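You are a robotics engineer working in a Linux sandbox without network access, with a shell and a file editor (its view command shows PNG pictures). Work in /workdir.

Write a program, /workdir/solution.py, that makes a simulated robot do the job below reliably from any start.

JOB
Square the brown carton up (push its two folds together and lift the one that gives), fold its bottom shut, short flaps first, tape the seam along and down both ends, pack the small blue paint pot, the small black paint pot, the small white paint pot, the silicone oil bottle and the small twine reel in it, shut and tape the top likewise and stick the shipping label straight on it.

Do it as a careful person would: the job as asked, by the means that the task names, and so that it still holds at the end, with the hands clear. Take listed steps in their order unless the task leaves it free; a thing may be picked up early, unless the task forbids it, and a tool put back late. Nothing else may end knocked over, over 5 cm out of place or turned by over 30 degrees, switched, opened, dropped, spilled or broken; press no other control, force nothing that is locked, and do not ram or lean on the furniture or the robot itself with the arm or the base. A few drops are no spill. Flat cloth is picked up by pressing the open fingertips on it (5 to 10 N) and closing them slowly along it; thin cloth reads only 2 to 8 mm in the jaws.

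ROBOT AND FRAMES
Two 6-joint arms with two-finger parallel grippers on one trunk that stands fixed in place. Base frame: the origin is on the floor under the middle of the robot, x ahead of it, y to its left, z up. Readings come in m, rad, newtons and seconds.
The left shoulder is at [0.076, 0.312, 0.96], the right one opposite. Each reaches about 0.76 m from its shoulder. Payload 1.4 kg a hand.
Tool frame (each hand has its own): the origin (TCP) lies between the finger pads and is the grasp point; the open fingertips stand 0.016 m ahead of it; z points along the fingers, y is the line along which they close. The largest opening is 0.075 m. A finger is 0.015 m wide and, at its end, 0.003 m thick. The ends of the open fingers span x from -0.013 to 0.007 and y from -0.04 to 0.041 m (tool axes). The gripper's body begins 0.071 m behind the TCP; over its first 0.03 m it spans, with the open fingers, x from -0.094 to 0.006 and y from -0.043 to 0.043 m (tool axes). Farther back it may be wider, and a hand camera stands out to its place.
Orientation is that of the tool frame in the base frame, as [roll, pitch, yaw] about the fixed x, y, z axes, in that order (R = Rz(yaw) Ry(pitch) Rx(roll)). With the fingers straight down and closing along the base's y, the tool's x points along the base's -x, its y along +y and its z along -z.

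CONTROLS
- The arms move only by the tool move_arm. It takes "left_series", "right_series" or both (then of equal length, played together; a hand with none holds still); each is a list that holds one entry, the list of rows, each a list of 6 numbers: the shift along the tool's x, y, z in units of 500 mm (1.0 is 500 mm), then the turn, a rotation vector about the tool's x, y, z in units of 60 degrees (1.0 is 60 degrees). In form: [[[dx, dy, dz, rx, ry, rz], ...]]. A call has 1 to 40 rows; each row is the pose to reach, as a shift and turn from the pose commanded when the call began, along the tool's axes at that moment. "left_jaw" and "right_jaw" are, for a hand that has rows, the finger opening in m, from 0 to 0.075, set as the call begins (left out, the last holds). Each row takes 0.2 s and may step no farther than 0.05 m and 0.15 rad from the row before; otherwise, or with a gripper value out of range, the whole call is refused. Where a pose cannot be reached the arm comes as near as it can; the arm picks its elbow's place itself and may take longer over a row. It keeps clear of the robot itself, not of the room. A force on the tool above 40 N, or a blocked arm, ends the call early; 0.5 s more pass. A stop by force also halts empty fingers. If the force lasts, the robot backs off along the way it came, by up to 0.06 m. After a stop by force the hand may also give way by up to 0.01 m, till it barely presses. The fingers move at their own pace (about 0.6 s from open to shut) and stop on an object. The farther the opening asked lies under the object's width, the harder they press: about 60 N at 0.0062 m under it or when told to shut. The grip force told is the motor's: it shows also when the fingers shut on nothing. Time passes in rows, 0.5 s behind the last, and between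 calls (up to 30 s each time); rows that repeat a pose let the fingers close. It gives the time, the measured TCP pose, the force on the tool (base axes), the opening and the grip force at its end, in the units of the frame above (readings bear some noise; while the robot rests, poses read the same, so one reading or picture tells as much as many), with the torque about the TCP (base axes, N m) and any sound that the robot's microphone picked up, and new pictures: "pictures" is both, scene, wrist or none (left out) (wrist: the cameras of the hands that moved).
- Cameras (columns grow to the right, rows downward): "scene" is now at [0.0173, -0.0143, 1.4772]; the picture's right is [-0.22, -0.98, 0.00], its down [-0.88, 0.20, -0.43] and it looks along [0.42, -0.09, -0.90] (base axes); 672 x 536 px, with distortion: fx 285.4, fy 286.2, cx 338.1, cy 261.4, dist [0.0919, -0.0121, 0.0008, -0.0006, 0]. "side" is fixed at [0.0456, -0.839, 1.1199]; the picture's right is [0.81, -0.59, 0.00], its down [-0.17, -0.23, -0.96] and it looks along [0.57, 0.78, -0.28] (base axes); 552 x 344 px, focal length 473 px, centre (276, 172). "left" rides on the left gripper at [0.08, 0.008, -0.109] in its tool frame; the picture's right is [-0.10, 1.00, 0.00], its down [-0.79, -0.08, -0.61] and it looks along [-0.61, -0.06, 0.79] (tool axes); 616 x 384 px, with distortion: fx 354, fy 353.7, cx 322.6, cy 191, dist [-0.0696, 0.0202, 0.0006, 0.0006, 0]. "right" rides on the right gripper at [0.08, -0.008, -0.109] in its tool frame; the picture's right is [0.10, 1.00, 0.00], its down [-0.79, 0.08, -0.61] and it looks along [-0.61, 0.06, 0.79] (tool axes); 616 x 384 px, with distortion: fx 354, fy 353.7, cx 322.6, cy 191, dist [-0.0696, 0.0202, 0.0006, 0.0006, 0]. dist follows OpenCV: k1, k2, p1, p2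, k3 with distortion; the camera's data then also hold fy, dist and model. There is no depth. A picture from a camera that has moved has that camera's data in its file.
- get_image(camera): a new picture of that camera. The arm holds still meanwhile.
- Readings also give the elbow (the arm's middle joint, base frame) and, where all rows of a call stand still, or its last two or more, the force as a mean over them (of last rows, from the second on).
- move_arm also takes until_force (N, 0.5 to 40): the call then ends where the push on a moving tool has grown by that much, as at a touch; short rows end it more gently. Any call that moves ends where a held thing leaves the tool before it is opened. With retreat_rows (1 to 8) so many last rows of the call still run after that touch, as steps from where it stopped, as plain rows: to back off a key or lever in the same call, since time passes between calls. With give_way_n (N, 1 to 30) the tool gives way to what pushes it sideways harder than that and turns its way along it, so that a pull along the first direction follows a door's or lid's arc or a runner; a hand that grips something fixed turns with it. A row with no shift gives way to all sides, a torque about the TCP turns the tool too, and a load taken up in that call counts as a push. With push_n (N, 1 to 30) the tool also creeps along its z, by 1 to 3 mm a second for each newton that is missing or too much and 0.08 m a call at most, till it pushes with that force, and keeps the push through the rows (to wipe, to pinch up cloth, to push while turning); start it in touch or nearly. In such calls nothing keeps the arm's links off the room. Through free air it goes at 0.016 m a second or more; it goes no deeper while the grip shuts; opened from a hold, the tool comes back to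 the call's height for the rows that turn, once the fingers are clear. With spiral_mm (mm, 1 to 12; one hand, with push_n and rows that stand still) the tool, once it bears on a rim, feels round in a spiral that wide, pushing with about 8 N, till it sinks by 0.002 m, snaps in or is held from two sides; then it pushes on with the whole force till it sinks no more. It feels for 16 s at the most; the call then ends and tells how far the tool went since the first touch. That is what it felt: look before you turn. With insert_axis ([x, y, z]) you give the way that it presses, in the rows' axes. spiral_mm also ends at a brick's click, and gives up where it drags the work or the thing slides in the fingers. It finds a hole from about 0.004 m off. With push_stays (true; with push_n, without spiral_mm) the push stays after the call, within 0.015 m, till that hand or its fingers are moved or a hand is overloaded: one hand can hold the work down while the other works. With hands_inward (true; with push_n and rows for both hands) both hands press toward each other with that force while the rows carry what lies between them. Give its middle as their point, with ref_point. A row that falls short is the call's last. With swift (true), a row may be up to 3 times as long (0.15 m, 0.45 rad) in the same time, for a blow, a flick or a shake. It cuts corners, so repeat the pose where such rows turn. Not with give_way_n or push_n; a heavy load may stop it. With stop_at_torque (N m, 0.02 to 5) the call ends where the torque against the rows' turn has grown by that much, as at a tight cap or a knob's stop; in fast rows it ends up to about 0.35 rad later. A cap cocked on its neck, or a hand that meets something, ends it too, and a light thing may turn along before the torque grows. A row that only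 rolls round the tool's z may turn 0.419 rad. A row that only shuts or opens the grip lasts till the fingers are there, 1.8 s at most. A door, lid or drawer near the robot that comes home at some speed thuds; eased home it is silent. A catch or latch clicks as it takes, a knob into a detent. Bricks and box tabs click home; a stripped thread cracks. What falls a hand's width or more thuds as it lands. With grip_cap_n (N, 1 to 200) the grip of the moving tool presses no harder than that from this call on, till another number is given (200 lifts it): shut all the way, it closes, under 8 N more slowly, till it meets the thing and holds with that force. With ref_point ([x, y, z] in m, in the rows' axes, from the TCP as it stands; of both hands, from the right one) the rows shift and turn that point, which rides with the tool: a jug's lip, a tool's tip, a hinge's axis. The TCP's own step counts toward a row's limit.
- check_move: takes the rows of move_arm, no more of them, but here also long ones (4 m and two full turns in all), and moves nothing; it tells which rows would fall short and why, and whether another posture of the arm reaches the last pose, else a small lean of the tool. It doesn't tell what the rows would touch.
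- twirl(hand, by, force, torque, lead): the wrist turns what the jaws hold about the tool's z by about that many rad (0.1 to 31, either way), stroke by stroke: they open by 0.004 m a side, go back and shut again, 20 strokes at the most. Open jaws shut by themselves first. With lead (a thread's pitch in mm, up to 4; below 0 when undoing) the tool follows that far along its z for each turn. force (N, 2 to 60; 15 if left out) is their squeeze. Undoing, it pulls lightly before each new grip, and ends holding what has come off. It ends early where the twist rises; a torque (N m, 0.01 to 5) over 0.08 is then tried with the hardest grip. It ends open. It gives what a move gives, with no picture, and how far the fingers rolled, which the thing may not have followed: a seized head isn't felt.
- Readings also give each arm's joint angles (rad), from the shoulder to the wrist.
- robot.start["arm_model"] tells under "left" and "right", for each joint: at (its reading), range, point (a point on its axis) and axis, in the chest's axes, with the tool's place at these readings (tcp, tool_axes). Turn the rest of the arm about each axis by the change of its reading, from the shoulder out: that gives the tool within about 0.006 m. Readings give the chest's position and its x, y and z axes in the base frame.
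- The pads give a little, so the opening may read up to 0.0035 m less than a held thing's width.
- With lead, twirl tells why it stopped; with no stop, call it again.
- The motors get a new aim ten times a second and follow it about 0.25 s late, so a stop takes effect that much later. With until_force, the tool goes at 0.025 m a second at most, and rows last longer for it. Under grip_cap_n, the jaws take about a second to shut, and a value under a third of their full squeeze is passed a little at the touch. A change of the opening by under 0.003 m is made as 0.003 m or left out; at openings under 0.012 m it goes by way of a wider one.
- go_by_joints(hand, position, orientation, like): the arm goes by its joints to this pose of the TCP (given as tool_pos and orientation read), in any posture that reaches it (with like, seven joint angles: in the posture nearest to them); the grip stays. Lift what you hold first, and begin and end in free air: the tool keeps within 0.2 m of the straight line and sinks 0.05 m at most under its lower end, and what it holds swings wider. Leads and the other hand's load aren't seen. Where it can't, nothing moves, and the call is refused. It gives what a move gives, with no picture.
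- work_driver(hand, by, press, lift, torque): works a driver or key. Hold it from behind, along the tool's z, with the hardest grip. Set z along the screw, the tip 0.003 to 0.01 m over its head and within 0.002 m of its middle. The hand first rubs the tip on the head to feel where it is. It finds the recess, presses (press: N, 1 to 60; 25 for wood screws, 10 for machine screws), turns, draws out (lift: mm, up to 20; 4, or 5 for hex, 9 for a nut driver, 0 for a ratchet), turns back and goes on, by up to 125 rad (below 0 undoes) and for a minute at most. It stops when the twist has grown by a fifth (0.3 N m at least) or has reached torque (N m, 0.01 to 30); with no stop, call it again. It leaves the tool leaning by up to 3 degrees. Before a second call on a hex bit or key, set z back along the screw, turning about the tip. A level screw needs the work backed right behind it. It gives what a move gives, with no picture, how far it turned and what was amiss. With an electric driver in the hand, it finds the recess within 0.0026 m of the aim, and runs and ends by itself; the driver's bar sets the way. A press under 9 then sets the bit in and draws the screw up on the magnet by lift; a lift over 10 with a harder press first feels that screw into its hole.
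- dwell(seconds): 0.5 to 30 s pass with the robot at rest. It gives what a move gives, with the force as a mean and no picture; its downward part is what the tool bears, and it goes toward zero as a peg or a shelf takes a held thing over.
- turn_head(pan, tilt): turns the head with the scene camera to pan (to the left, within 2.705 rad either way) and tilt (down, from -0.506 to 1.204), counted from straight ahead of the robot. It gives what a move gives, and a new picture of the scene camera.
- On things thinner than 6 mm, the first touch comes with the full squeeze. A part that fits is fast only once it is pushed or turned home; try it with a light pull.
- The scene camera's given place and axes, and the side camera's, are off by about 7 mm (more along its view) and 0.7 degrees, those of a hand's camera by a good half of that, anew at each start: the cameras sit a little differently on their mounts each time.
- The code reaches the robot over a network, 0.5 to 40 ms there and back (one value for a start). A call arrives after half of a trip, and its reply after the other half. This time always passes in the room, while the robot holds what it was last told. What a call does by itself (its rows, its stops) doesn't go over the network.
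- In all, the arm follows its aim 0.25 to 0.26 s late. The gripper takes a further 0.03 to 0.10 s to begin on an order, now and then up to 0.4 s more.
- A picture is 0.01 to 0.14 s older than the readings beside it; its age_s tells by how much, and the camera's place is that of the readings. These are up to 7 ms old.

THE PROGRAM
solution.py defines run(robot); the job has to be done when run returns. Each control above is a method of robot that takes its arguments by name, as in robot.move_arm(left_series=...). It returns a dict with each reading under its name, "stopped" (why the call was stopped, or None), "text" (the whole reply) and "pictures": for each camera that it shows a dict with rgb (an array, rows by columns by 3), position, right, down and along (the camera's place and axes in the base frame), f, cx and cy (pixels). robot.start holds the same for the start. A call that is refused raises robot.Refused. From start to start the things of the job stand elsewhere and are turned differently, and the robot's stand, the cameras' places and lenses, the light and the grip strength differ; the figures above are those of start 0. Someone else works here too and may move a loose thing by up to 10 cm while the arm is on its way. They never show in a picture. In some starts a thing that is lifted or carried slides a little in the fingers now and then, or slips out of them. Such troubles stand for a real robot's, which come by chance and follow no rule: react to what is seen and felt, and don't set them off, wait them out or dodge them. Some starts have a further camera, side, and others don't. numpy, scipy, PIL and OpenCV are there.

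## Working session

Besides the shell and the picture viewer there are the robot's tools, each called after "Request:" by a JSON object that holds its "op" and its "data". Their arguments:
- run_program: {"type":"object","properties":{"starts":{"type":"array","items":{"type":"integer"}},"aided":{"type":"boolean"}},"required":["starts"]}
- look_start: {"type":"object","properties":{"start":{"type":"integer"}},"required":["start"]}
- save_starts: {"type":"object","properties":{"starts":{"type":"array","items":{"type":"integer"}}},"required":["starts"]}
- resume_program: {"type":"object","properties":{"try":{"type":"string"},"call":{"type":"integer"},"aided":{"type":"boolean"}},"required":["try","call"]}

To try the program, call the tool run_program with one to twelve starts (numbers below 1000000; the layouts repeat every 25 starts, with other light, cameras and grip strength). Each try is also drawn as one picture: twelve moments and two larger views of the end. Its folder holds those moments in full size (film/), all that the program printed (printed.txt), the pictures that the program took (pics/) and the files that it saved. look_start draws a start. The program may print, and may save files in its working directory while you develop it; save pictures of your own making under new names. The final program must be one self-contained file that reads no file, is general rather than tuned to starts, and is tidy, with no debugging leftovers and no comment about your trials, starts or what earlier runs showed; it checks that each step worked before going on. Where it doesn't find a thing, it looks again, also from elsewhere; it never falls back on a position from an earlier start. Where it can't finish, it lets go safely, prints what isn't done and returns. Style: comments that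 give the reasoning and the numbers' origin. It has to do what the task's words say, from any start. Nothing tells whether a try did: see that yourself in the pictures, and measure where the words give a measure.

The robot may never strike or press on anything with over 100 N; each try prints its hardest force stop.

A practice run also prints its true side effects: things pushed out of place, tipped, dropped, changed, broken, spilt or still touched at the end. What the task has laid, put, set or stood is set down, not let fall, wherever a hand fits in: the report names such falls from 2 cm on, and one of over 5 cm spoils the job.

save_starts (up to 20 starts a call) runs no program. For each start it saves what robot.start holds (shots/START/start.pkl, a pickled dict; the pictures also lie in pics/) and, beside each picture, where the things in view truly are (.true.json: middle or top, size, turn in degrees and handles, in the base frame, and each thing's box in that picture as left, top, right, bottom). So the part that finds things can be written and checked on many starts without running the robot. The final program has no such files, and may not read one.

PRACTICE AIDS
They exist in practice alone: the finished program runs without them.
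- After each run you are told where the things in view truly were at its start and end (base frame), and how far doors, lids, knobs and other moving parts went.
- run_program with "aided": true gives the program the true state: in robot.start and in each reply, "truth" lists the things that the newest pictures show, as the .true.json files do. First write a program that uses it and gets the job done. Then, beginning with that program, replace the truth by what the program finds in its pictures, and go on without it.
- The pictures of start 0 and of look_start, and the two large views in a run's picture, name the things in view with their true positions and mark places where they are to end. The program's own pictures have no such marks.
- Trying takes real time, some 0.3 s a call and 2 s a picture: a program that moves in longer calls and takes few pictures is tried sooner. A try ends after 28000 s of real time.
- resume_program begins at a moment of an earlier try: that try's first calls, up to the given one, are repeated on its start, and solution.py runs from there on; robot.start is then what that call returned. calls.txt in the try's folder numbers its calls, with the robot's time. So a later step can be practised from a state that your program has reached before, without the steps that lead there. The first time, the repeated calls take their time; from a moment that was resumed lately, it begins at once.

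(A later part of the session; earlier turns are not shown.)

```bash
cd /workdir; sed -n 620,960p src/p5_job.py
```

```text
    def press_flaps(self):
        """The shut right fingers lie across both long flaps and press them down near the right end.

        The flaps' sideways pushes cancel, so that the empty carton stays where it is.
        """
        arm, carton = self.right, self.carton

        def poses(lean):
            heights = *np.linspace(FLAP * np.cos(np.radians(carton.flaps[FAR])), CARD, 6), CARD
            # The near flap's edge does not slide along the fingers, so they follow its arc.
            return [touching(carton.point(np.interp(z, [CARD, 0.02, 0.04], [0.06, 0.055, 0.042]), -0.055, z),
                             carton.aim(*lean, -90)) for z in heights]

        lean = arm.choose(itertools.product((0, 10, 20, 30), (50, 55, 60)), lambda lean: poses(lean)[::6],
                          cost=lambda lean: abs(lean[0] - 20) / 1000 + abs(lean[1] - 55) / 500)[0]
        if VERBOSE: print('   bar lean', lean, np.round(arm.chosen, 3))  #dev
        self.hover_over(arm, lambda: poses(lean)[0])
        try:
            arm.lead(poses(lean), 9)
        except Blocked:
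            # The fingers wedge between the flaps 20 degrees before these are shut, which is low enough.
            trace('blocked', carton.pose)  #dev
            arm.go(arm.pose, push=-5 * UP)
        trace('bar', carton.pose)  #dev
        if app(arm.pose, TIP)[2] > carton.point(0, 0, 0.032)[2]:
            raise Trouble('the long flaps do not go down')
        carton.flaps[[NEAR, FAR]] = 78

    def hold_flaps(self):
        """Each left fingertip keeps one long flap down near the left end, with 10 N between them.

        Sprung flaps lie too far apart to be caught by them, so the right hand presses them down first.
        """
        arm, carton, opening = self.left, self.carton, 0.044

        def poses():
            # Leaning less, the hand would not reach; from 50 degrees on the fingertips lose their hold.
            return [touching(app(carton.flap(NEAR, angle), [0, -0.072, 0.055]), carton.aim(-68, 37),
                             HEEL - [0, opening / 2, 0]) for angle in (*carton.way_down(NEAR, 88), 92, 92)]

        sprung = carton.flaps[FAR] < 70
        if sprung:
            self.press_flaps()
        self.approach(lambda near: self.locate_carton(near, [arm]) if near else carton.pose,
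                      lambda: arm.travel(moved(poses()[0], UP * 0.035), self.clutter(), opening))
        arm.lead([moved(poses()[0], UP * 0.012), *poses()], 12, part=HEEL)
        # The push to the right stands against the roller's.
        arm.go(arm.pose, push=carton.pose[:3, :3] @ [0, -2.5, -10], part=HEEL, step=0.01)
        trace(f'held {np.degrees(np.arccos(-arm.pose[2, 2])):.0f}', carton.pose)  #dev
        # The short flaps under them may keep them 10 degrees up, till the roller comes.
        if app(arm.pose, HEEL)[2] > carton.point(0, 0, 0.027)[2]:
            raise Trouble('the long flaps do not go down')
        carton.flaps = SHUT.copy()
        if sprung:
            self.right.go(moved(self.right.pose, UP * 0.05), step=0.015)
            self.park(self.right)
        self.locate_carton(True, free=[self.right])
        if carton.flaps.min() < 70:
            raise Trouble('a flap still stands open')
        x, y, _ = app(inv(carton.pose) @ arm.pose, HEEL)
        if abs(x) > 0.014 or not 0.045 < y < 0.095:
            raise Trouble('the carton has slid from under the fingers')

    # ----- Taping -----

    def tape_half(self):
        """Lay a strip from halfway down the right wall, over the edge, to 40 mm past the middle.

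        The gun cannot be brought down the left wall, so the carton is turned round for the other half.
        """
        left, right, carton = self.left, self.right, self.carton
        self.move_gun(self.gun_rest)
        if self.misses and carton.flaps.min() > 70 and not self.tape_fault():
            return
        self.fold_flaps()
        self.place_carton(self.home, 0.025)
        self.hold_flaps()
        self.take_gun(WORKING_GRIP, free=[right])
        roller = Roller(right, carton, self.grip, self.asides[0])
        right.travel(roller.pose(-0.16, 0.01), self.clutter())
        trace_gun('there')  #dev
        right.lead([roller.pose(-0.16, 0.01)] * 2, 12)
        roller = Roller(right, carton, self.see_gun_in_hand(), self.asides[0])
        # The wall is 101 mm high, and the top's strip has to begin on bare card, above the bottom's.
        start = -0.05 if carton.rim == BOTTOM_UP else -0.045
        right.lead([roller.pose(-0.135, z) for z in (-0.025, start, start)], 12)
        self.rig.heard = ''  #dev
        wall = roller.climb(start)
        trace('corner', carton.pose)  #dev
        roller.run(wall + 0.06)
        # By now the tape holds the flaps, and the gun needs the left hand's place.
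        left.go(left.pose, moved(left.pose, carton.pose[:3, :3] @ [0, 0.07, 0.02]), step=0.02)
        self.park(left)
        roller.run(0.04)
        trace('laid', carton.pose)  #dev
        # Lifting the gun draws the tape across the blade.
        right.go(roller.pose(0.04, 0.045), roller.pose(0.04, 0.14), step=0.015)
        if VERBOSE: print('   heard', self.rig.heard.count('rip'), self.rig.heard.count('snap'))  #dev
        trace_gun('cut')  #dev
        self.put_gun(self.gun_rest)
        self.park()
        self.locate_carton()
        fault = self.tape_fault()
        if fault:
            self.asides.append(self.asides.pop(0))
            raise Trouble(fault)

    def tape_fault(self):
        """What is amiss with the strip on the right half, or None."""
        carton, picture = self.carton, self.look_at_end()
        taped = self.tape_on_end(picture)
        # The strip is 48 mm wide: 12 grid places, so 72 of them are 24 mm of its length.
        if (taped[:, 1] > carton.rim - 0.04).sum() < 72:
            return 'the tape does not run down the end'
        seam = app(carton.pose, cuboid((-0.006, 0.006), np.arange(-0.095, 0.01, 0.005), [carton.rim + CARD]))
        for each in (picture, self.eye.scene()):
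            # Where the tape mirrors a lamp it shows neither its own colour nor the card's.
            covered = each.at(np.maximum(each.layer('tape'), 1 - each.layer('card')), each.project(seam)).mean()
            print('   covered', round(covered, 2))  #dev
            if covered > 0.75:
                return None
        return 'the tape does not cover the seam'

    # ----- Packing -----

    def grasp(self, arm, item, foot, tilts=None):
        """The best tool pose on the top of an item that stands at foot, and its merit."""
        top = foot[:3, 3] + UP * item.grip
        if arm is self.right:
            # A lean across the fingers gains reach; as they shut, the item rocks into line with them.
            options = [(Rz(heading) @ Rx(lean) @ PACKING_AIM, lean / 150)
                       for heading in range(-120, -14, 15) for lean in (0, 5, 10, 15)]
        else:
            options = [(aim(arm.heading(top) + aside, tilt), abs(aside) / 1000 + tilt / 1000)
                       for aside in range(-45, 46, 15) for tilt in tilts or (15, 25, 35)]
        (R, _), merit = arm.choose(options, lambda option: [frame(top + UP * z, option[0]) for z in (0, 0.05)],
                                   self.clutter(item), ITEM_JAW, cost=lambda option: option[1])
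        return frame(top, R), merit

    def take_item(self, arm, item, grasp_of):
        """Take it with the tool pose that grasp_of gives for its place, and lift it."""
        stands = item.stands(self.items[item])

        def locate(near):
            # A lying item has just been examined, and is hardly in the slanting hand's view.
            if near and stands:
                self.locate_item(item, arm)
                if not item.stands(self.items[item]):
                    raise Trouble(f'the {item.name} lies on its side')
            return self.items[item]

        def hover():
            # 20 mm toward the camera's side, so that it sees the whole item.
            arm.travel(moved(grasp_of(self.items[item]) @ frame([0.02, 0, 0]), UP * (0.05 if stands else 0.075)),
                       self.clutter(), ITEM_JAW)

        self.approach(locate, hover)
        grasp = grasp_of(self.items[item])
        if VERBOSE: print('   grasp', arm.name, np.round(arm.chosen, 3))  #dev
        arm.lead([moved(grasp, UP * z) for z in (0.04, 0.025, 0.01, 0, 0)], 6)
        trace('at', self.items[item])  #dev
        for _ in range(3):
            # A stretched arm's friction can leave it 15 mm off, and a lid is only 12 mm high.
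            if abs(arm.pose[2, 3] - grasp[2, 3]) > 0.005:
                arm.lead([grasp], 12)
                trace('settled', self.items[item])  #dev
        if arm.grip(0, ITEM_GRIP) > item.held + 0.004 and stands:
            # Too deep: the fingertips are on its shoulder.
            arm.grip(0.06)
            arm.lead([moved(grasp, UP * 0.006)] * 2, 6)
            arm.grip(0)
        if not item.held - 0.008 < arm.opening < item.width + 0.004:
            raise Trouble(f'the fingers missed the {item.name}')
        trace('grip', self.items[item])  #dev
        # One ball holds all of it that hangs below the fingers; each weighs under 1 N.
        arm.load = Load([*app(inv(grasp) @ self.items[item], UP * 0.02), 0.032], 0.6)
        self.in_hand, self.taken_at = item, grasp
        arm.go(moved(grasp, UP * 0.05), step=0.015)
        self.feel_item(arm)

    def feel_item(self, arm):
        if arm.opening < self.in_hand.held / 2:
            raise Trouble(f'the {self.in_hand.name} has slipped out of the fingers')

    def let_go_item(self, arm, jaw):
        self.feel_item(arm)
        self.in_hand, arm.load = None, Load()
        arm.grip(jaw)

    def set_down(self, arm, pose):
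        """Set the held item down on the bench, with the tool at this pose."""
        arm.travel(moved(pose, UP * 0.04), self.clutter(self.in_hand))
        arm.lead([moved(pose, UP * z) for z in (0.02, 0.006, -0.002)], 5, step=0.012)
        self.let_go_item(arm, ITEM_JAW)
        arm.go(moved(pose, UP * 0.06), step=0.02)

    def free_places(self):
        """Bare places on the bench or the mat that both hands reach."""
        picture = self.eye.scene()
        places = [ground(picture, x, y) for x in np.arange(self.edge + 0.04, 0.55, 0.015)
                  for y in np.arange(-0.15, 0.2, 0.015) if np.hypot(x - SHOULDER[0], y + SHOULDER[1]) < 0.56]
        places = [foot for foot, even in places if even > 0.8]
        if not places:
            raise Trouble('there is no free place between the hands')
        return places

    def carrying_cost(self, start, goal):
        """A long way is a risk, and so is a place from which a thing that falls would reach the floor."""
        return 0.2 * apart(start, goal) + 1.5 * max(0, self.edge + 0.11 - goal[0, 3])

    def stand_item(self, item):
        """Fingers that slant toward a lying item's foot take it across its middle, and turn it upright.

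        If neither hand can slant that way, it is only laid down with its foot away from the hand.
        """
        start, places, boxes = self.items[item], self.free_places(), self.clutter(item)

        def holding(place, slant, side):
            return place @ touching(UP * item.height / 2, Ry(slant) @ axes([1, 0, 0], side * UP), PAD)

        def poses(place, way):
            return [moved(holding(place, *way), UP * z) for z in (0, 0.05)]

        # With the camera underneath (side 1) the hand clears the bench up to 55 degrees, else up to 35.
        ways = {arm: arm.choose(((55, 1), (35, -1), (0, 1), (0, -1), (15, -1), (-15, 1)), lambda way: poses(start, way),
                                boxes, ITEM_JAW, cost=lambda way: 0.2 * (way[0] < 35)) for arm in self.rig.arms}
        arm = max(ways, key=lambda arm: ways[arm][1])
        way = ways[arm][0]
        goals = [foot @ frame(R=Rz(arm.heading(foot[:3, 3]) + by)) @ (item.lying if way[0] < 35 else frame())
                 for foot in places for by in range(-60, 61, 20)]
        goal, merit = arm.choose(goals, lambda goal: poses(goal, way), boxes, ITEM_JAW,
                                 cost=lambda goal: self.carrying_cost(start, goal))
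        print('   stand', arm.name, way, round(ways[arm][1], 2), goal[:3, 3], round(merit, 2), np.round(arm.chosen, 3))  #dev
        self.take_item(arm, item, lambda place: holding(place, *way))
        self.set_down(arm, holding(goal, *way))
        self.items[item] = goal
        self.park(arm)

    def relay(self, item):
        """The left hand brings an item to the free place at which the right one takes it best."""
        arm, start = self.left, self.items[item]
        goal = max(self.free_places(), key=lambda foot: sum(self.grasp(hand, item, foot)[1] for hand in self.rig.arms)
                   - self.carrying_cost(start, foot))
        tilts = max(([15], [25], [35]), key=lambda tilts: sum(self.grasp(arm, item, foot, tilts)[1]
                                                              for foot in (start, goal)))
        if VERBOSE: print('   relay', goal[:3, 3], round(self.edge, 3), tilts, [round(self.grasp(hand, item, goal)[1], 2) for hand in self.rig.arms])  #dev
        self.take_item(arm, item, lambda foot: self.grasp(arm, item, foot, tilts)[0])
        self.set_down(arm, self.grasp(arm, item, goal, tilts)[0])
        self.items[item] = goal
        self.park(arm)

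    def fetch_item(self, item):
        """Get an item upright into the right hand."""
        picture = self.eye.scene()
        for each in self.items:
            if each is item and self.misses:
                self.examine(item)
            else:
                self.locate_item(each, picture=picture)
        for moves in itertools.count():
            if item.stands(self.items[item]):
                break
            if moves == 3:
                raise Trouble(f'the {item.name} does not stay upright')
            self.stand_item(item)
            self.locate_item(item)
        if self.grasp(self.right, item, self.items[item])[1] < -0.2:
            self.relay(item)
        self.take_item(self.right, item, lambda foot: self.grasp(self.right, item, foot)[0])

    def pack(self, item):
        arm, carton = self.right, self.carton
        if item not in self.items:
            return
        self.place_carton(self.home, 0.035)
        self.fetch_item(item)
        x, y, lean = SLOTS[ITEMS.index(item)]

        def holding(share, z, pitch=0.0):
            """The tool pose with the item's lowest edge z above the floor, that far toward its place."""
            foot = [share * x, np.interp(share, [0, 0.7], [-0.045, y]),
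                    2 * CARD + z + item.width / 2 * abs(np.sin(np.radians(share * lean)))]
            return carton.pose @ frame(foot, Rx(pitch) @ Ry(-share * lean) @ Rz(-90)) @ frame(UP * item.grip, PACKING_AIM)

        def way_in():
            # In between the flaps, then aside while still above what is packed. There the hand
            # stands upright for a while, so that the fingers' backs pass the left flap's edge.
            return [holding(0, 0.195), holding(0, 0.14), holding(0.4, 0.1, 9), holding(0.7, 0.075, 9),
                    holding(0.9, 0.04), holding(1, 0.008), holding(1, -0.001)]

        self.approach(lambda near: self.locate_carton(near, [self.left]) if near else carton.pose,
                      lambda: arm.travel(way_in()[0], self.clutter(item)))
        self.feel_item(arm)
        arm.lead(way_in(), 5)
        trace('in', carton.pose)  #dev
        self.feel_item(arm)
        if arm.pose[2, 3] > way_in()[-1][2, 3] + 0.018:
            raise Trouble(f"the {item.name} does not come down on the carton's floor")
        self.let_go_item(arm, item.held + 0.014)
        del self.items[item]
        arm.go(*way_in()[-3::-1], step=0.02)
        self.park()

    # ----- The label -----

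    def take_label(self):
        """Pinch the end that stands out from the feeder, and peel the label off upward."""
        arm = self.left

        def locate(near):
            self.feeder = self.track('label', feeder, self.feeder, range(-30, 31, 15)).pose
            return self.feeder

        def pinch(x, z=0.0):
            # The free end curls up by as much as 20 mm.
            return self.feeder @ frame([x, 0, 0.01 + z], aim(0, 78, 90))

        self.approach(locate, lambda: arm.travel(pinch(-0.12, 0.025), self.clutter(), 0.055))
        # The fingertips take 7 mm of it, and more after a miss; the feeder begins 17 mm before them.
        depth = -0.061 + 0.004 * min(self.misses, 3)
        arm.lead([pinch(x) for x in (-0.1, -0.1, -0.075, depth, depth)])
        trace('at', self.feeder)  #dev
        arm.grip(0, FULL_GRIP)
        arm.go(pinch(depth - 0.005, 0.02), pinch(-0.09, 0.045), pinch(-0.15, 0.085), step=0.01)
        trace('peeled', self.feeder)  #dev
        picture = self.eye.scene()
        far_end = app(self.feeder, cuboid(np.arange(0.03, 0.055, 0.005), np.arange(-0.03, 0.031, 0.005), [0]))
        print('   on feeder', picture.at(picture.layer('white'), picture.project(far_end)).mean().round(2))  #dev
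        if picture.at(picture.layer('white'), picture.project(far_end)).mean() > 0.4:
            raise Trouble('the label is still on its feeder')
        arm.load = Load([0, 0, 0.07, 0.05], 0.01)

    def stick_label(self):
        """The left hand lays it along the seam; the right fingertips hold it, then dab it down."""
        left, right, carton = self.left, self.right, self.carton

        def laying(y, z):
            return touching(carton.point(LABEL_ASIDE, y, CARD + z), carton.aim(-90, 70, 90))

        def dabbing(y, z):
```

```bash
cd /workdir; sed -n 960,1250p src/p5_job.py
```

```text
        def dabbing(y, z):
            return touching(carton.point(LABEL_ASIDE, y, CARD + z), carton.aim(90, 15))

        def dab(y):
            right.lead([dabbing(y, 0.018)])
            right.go(dabbing(y, 0), push=-7 * UP, step=0.01)

        if not left.load.weight:
            self.place_carton(self.home)
            self.take_label()
        self.approach(lambda near: self.locate_carton(near, [right]),
                      lambda: left.travel(laying(0.04, 0.11), self.clutter()))
        # Its free end hangs down, touches first and sticks; the hand gives way as the rest comes down.
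        left.lead([laying(y, z) for y, z in ((0.03, 0.08), (0.03, 0.06), (0.036, 0.04), (0.04, 0.025), (0.04, 0.015))], 5)
        trace('laid', carton.pose)  #dev
        right.travel(dabbing(-0.035, 0.04), self.clutter(), 0.035)
        dab(-0.035)
        trace('held', carton.pose)  #dev
        left.load = Load()
        left.grip(0.006)
        left.go(*[laying(0.04 + out, 0.015 + out / 5) for out in (0.015, 0.03, 0.06)], step=0.005)
        left.go(laying(0.14, 0.08))
        self.park(left)
        for y in (-0.035, -0.012, 0.012, 0.035):
            if y > -0.03:
                dab(y)
            right.go(dabbing(y, 0.025))
        self.park()
        trace('end', carton.pose)  #dev

    def check_label(self):
        top = self.locate_carton() @ frame([LABEL_ASIDE, 0, UPRIGHT + CARD], Rz(90))
        off = inv(top) @ self.find('label', label, top, (0.06, 0.06), (-20, 0, 20)).pose
        print('   label', (off[:2, 3] * 1000).round(), round(yaw_of(off), 1))  #dev
        if abs(yaw_of(off)) > 8 or abs(off[0, 3]) > HALF_LENGTH - 0.057 or abs(off[1, 3]) > 0.02:
            raise Trouble('the label does not lie straight on the top')

    # ----- Turning the shut carton -----

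    def wring(self, goal, by):
        """Squeeze two facing walls, bring the carton to the goal's place and turn it clockwise.

        The squeeze runs from the left hand to the right one. They reach from where it points ahead
        to where it points to the right, so one stroke turns the carton by about a quarter.
        """
        left, right, carton = self.left, self.right, self.carton

        def hands(place, heading, out=0.0, up=0.0):
            half = (HALF_WIDTH, HALF_LENGTH)[quarters % 2]
            M = frame(place + UP * (carton.rim - 0.03 + up), Rz(heading))
            # The fingertips stand 8 mm to either side, so that the squeeze helps the turn.
            aside = 0.008 * np.clip(by / 30, -1, 1)
            near, far = app(M, [[-half - 0.004 - out, 0.015 + aside, 0], [half + 0.006 + out, 0.015 - aside, 0.01]])
            # Upright, the right hand can follow a quarter turn; leaning, both stay clear of open flaps.
            if by > 45:
                # The left one faces the near wall more squarely, as far as the trunk leaves it room.
                share, swing = np.interp(heading, [-100, 30], [0, 1]), np.interp(place[0], [0.43, 0.46], [0, 8])
                return (touching(near, aim(-68 + swing * share, 52 + 10 * share, 90)),
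                        touching(far, aim(heading, 0), HEEL))
            return touching(near, aim(-68, 48, -90)), touching(far, aim(50, 45, 90))

        def start():
            return carton.pose[:3, 3], yaw_of(carton.pose @ frame(R=Rz(-90 * quarters)))

        def hover():
            # The left hand has the narrower way, so it goes first.
            left.travel(hands(*start(), 0.035)[0], self.clutter(), 0)
            right.travel(hands(*start(), 0.028, 0.05)[1], self.clutter(), 0)

        quarters = round((yaw_of(carton.pose) - by / 2 + (45 if by > 45 else 80)) / 90)
        self.approach(self.locate_carton, hover)
        (place, heading), end = start(), goal[:3, 3]
        self.rig.lead([hands(place, heading, out) for out in (0.028, 0.015)])
        # First along the squeeze, which cannot slip; the carton turns a tenth less than the hands.
        line = Rz(heading)[:, 0]
        halfway = place + line * (line @ (end - place))
        way = [(place, heading)] + [(halfway + (end - halfway) * share, heading - 1.1 * by * share)
                                    for share in np.linspace(0, 1, 2 + int(abs(by) / 10))]
        targets = {left: [], right: []}
        for place, heading in way:
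            for arm, pose, part in zip(self.rig.arms, hands(place, heading), (TIP, HEEL)):
                targets[arm].append(arm.target(pose, -5 * arm.side * Rz(heading)[:, 0], part))
        self.rig.play(targets, 0.013)
        trace('wrung', goal)  #dev
        carton.pose = frame(end, Rz(-by) @ carton.pose[:3, :3])
        away = [hands(end, heading, out, up) for out, up in ((0, 0), (0.025, 0), (0.03, 0.06))]
        self.rig.play({arm: [arm.target(pair[k]) for pair in away] for k, arm in enumerate(self.rig.arms)}, 0.02)

    def drag(self, goal):
        """Draw the carton by its upright right flap, and turn it by up to 30 degrees."""
        arm, carton = self.right, self.carton
        end = frame(goal[:3, 3], Rz(np.clip(wrapped(yaw_of(inv(carton.pose) @ goal), 180), -30, 30)) @ carton.pose[:3, :3])

        def pinching(way, place, up=0.0):
            flap = place @ inv(carton.pose) @ carton.flap(RIGHT, carton.flaps[RIGHT])
            return frame(app(flap, [0, 0, FLAP - 0.018 + up]), flap[:3, :3] @ Rx(way[0]) @ aim(0, 0, way[1]))

        way = arm.choose(itertools.product(range(-50, 51, 10), (-90, 90)),
                         lambda way: [pinching(way, carton.pose, up) for up in (0, 0.06)],
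                         carton.plates(carton.pose, carton.square, *carton.flaps)[:3 * RIGHT], 0.06,
                         cost=lambda way: abs(way[0]) / 1000 - arm.choose([end], lambda end: [pinching(way, end)])[1])[0]
        if VERBOSE: print('   drag', way, np.round(arm.chosen, 3))  #dev
        self.hover_over(arm, lambda: pinching(way, carton.pose, 0.02), 0.06)
        arm.lead([pinching(way, carton.pose, up) for up in (0.025, 0)], 4)
        if not 0.001 < arm.grip(0, FULL_GRIP) < 0.006:
            raise Trouble('the fingers missed the flap')
        arm.go(pinching(way, end), step=0.015)
        arm.lead([pinching(way, end)], 4)
        arm.grip(0.06)
        arm.go(pinching(way, end, 0.06), step=0.02)
        carton.pose = end

    def place_carton(self, goal, near_enough=0.022):
        for strokes in itertools.count():
            self.locate_carton()
            carton = self.carton
            by = (yaw_of(carton.pose) - yaw_of(goal) + 45) % 360 - 45
            # The same tolerance holds for the middle and for what the turn does 0.15 m from it.
            if max(apart(carton.pose, goal), 0.15 * np.radians(abs(by))) < near_enough:
                return
            if strokes == 5:
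                raise Trouble('the carton does not get to its place')
            # Till a short flap braces it, the carton shears when it is squeezed. Nearer than 0.4 m,
            # it leaves the left hand no room before the trunk.
            if carton.flaps.max() < 70 and (carton.rim == BOTTOM_UP or carton.pose[0, 3] < 0.4):
                self.drag(goal)
            else:
                # Across the robot's view the carton is longer, and the left hand needs room before it.
                farther = max(0.015, 0.45 - goal[0, 3]) if by > 110 else 0
                self.wring(moved(goal, [farther, 0, 0]), by if by < 110 else 93)
            self.park()

    def turn_round(self):
        self.place_carton(self.home @ frame(R=Rz(180)))
        self.carton.pose = self.carton.pose @ frame(R=Rz(180))

    def lay_down(self):
        """Tip the carton over its far edge on to its side, between the fingertips of both hands."""
        carton, arms = self.carton, self.rig.arms
        self.place_carton(self.home)
        # Where that edge is and how far the carton is tipped. The fingertips cannot bear its whole
        # weight, so the edge stays on the bench. It is drawn near first, or it would end out of reach.
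        way = ((HALF_WIDTH, 0), (0.06, 10), (0.03, 18), (0.005, 25), (0.005, 38), (0.005, 52), (0.005, 66),
               (0.003, 76), (-0.025, 88))

        def poses(arm, lean, out=0.0):
            heading, pitch, roll = lean
            # On the wall, 32 mm from its near edge and 30 mm from its lower one. The hands turn half as far.
            pinch = [-0.123, -arm.side * (HALF_LENGTH + 0.004 + out), 0.108]
            return [touching(app(carton.pose, Ry(angle) @ pinch + [x, 0, -0.003]),
                             carton.pose[:3, :3] @ Ry(pitch + angle / 2) @ aim(heading, 90, roll)) for x, angle in way]

        def lean(arm):
            # The hand stays out of the carton's swing. The right one meets the wall at a slant, with
            # one corner of a fingertip, about which the carton can turn without walking off.
            swing = block(carton.pose, 0.34, 2 * HALF_LENGTH, 0.3)
            leans = (((40, 45, 50), (10, 20), (0, 30)) if arm is self.right else
                     (range(-65, -39, 5), (10, 20, 30), range(-90, 91, 30)))
            return arm.choose(itertools.product(*leans),
                              lambda lean: poses(arm, lean)[::2] + poses(arm, lean, 0.035)[:1],
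                              [BENCH, swing, *self.clutter('carton')], behind=-0.025,
                              cost=lambda lean: (lean[0] + lean[1]) / 400)[0]

        leans = {arm: lean(arm) for arm in arms}
        print('   flip', *leans.values(), np.round(self.left.chosen, 3), np.round(self.right.chosen, 3))  #dev

        def hover():
            for arm in arms:
                arm.travel(poses(arm, leans[arm], 0.035)[0], self.clutter(), 0)

        self.approach(self.locate_carton, hover)
        self.rig.lead([[poses(arm, leans[arm], out)[0] for arm in arms] for out in (0.035, 0.015, 0.005)])
        across, ahead = carton.pose[:3, 1], {arm: ZERO for arm in arms}
        for pair in zip(*[poses(arm, leans[arm]) for arm in arms]):
            # 9 N of squeeze still let it turn between the fingertips.
            self.rig.play({arm: [arm.target(moved(pose, ahead[arm]), 9 * arm.side * across)]
                           for arm, pose in zip(arms, pair)}, 0.013)
            # The joints' friction keeps a hand up to 25 mm behind; it is led by that, but not pressed down.
            for arm, pose in zip(arms, pair):
                miss = app(arm.pose, TIP) - app(pose, TIP)
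                ahead[arm] = (ahead[arm] - miss + across * (across @ miss)).clip([-0.02, -0.02, -0.012], 0.025)
            trace('flip', carton.pose)  #dev
        self.rig.play({arm: [arm.target(moved(poses(arm, leans[arm], out)[-1], UP * up))
                             for out, up in ((0, 0), (0.035, 0), (0.035, 0.03))] for arm in arms}, 0.015)

    def turn_over(self):
        self.far_flaps, self.turning = SHUT, True
        if self.carton is not None and self.carton.rim == BOTTOM_UP:
            self.lay_down()
            self.see_which_way_up()
        if self.carton is None:
            self.stand_up()
            self.see_which_way_up()
        if self.carton is None or self.carton.rim != UPRIGHT:
            raise Trouble('the carton has not come upright')
        self.turning = False

    def steps(self):
        def shut(end):
            return [(f'fold the {end} flaps', self.fold_flaps),
                    (f'tape the first half of the {end} seam', self.tape_half),
                    (f'turn the carton round for the rest of the {end} seam', self.turn_round),
                    (f'tape the second half of the {end} seam', self.tape_half)]

        return [('find the things', self.survey), ('make room', self.make_room),
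                ('square the carton up', self.square_up), ('stand it up', self.set_up),
                *shut('bottom'), ('turn the carton over', self.turn_over),
                *[(f'pack the {item.name}', lambda item=item: self.pack(item)) for item in ITEMS],
                *shut('top'), ('stick the label on', self.stick_label),
                ('get the label straight', self.check_label), ('put the tape gun back', self.put_gun_back)]

    # ----- When a step does not come off -----

    def back_off(self, arm):
        """Take the strain off a hand, and draw it away from what it works on."""
        self.rig.play({arm: [arm.angles + arm.give(arm.angles)]})
        if arm.load.weight:
            arm.go(moved(arm.pose, UP * np.clip(TABLE + 0.25 - arm.pose[2, 3], 0.02, 0.2)), step=0.02)
        elif apart(arm.pose, PARKED[arm.name]) > 0.06:
            if arm.squeeze > 0.7 and arm.opening > 0.001:
                arm.grip(min(arm.opening + 0.025, 0.075))
            arm.go(moved(arm.pose @ frame([0, 0, -0.04]), UP * 0.02), step=0.015)

    def let_go(self):
        """Bring the hands clear, and set down the gun or an item that they still hold."""
        def put_away(arm):
            if arm is self.right and self.grip is not None:
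                if arm.opening > HANDLE[0]:
                    self.put_gun(self.gun)
                arm.load, self.grip = Load(), None
            elif self.in_hand and arm.load.weight:
                if arm.opening > self.in_hand.held / 2:
                    self.set_down(arm, self.taken_at)
                elif self.carton.box().distance(self.carton.point(*app(inv(self.carton.pose), arm.pose[:3, 3])[:2])) < -0.03:
                    print(f'The {self.in_hand.name} has fallen into the carton.')
                    del self.items[self.in_hand]
                arm.load, self.in_hand = Load(), None

        for move, arm in itertools.product((self.back_off, put_away, self.park), (self.right, self.left)):
            try:
                move(arm)
            except Trouble as why:
                print(f'While letting go: {why}.')

    def take_stock(self):
        """After a mishap the carton may stand or lie in another way than is thought."""
        if self.edge is None:
            return
        self.park()
        if self.turning:
            self.see_which_way_up()
        elif self.carton is None:
            self.see_open_carton()
        if self.carton is not None:
            self.see_flaps()

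    def attempt(self, name, step):
        """Each step begins by looking at how things are, so it can simply be done again."""
        for self.misses in range(TRIES):
            try:
                if self.misses:
                    self.take_stock()
                step()
                return True
            except Trouble as why:
                print(f'Could not {name}: {why}.')
                print('FAILED', D.n, [f'{f.name}:{f.lineno}' for f in traceback.extract_tb(why.__traceback__)][1:])  #dev
                if not RETRY: return False  #dev
                self.let_go()
        return False


def run(robot):
    job = Job(robot)
    steps = job.steps()
    for done, (name, step) in enumerate(steps):
        if not job.attempt(name, step):
            left_over = steps[done:-1]
            if job.gun_rest is not None and not job.attempt(*steps[-1]):
                left_over.append(steps[-1])
            print('Not done: ' + '; '.join(name for name, _ in left_over) + '.')
            return
    print('The job is done.')
```

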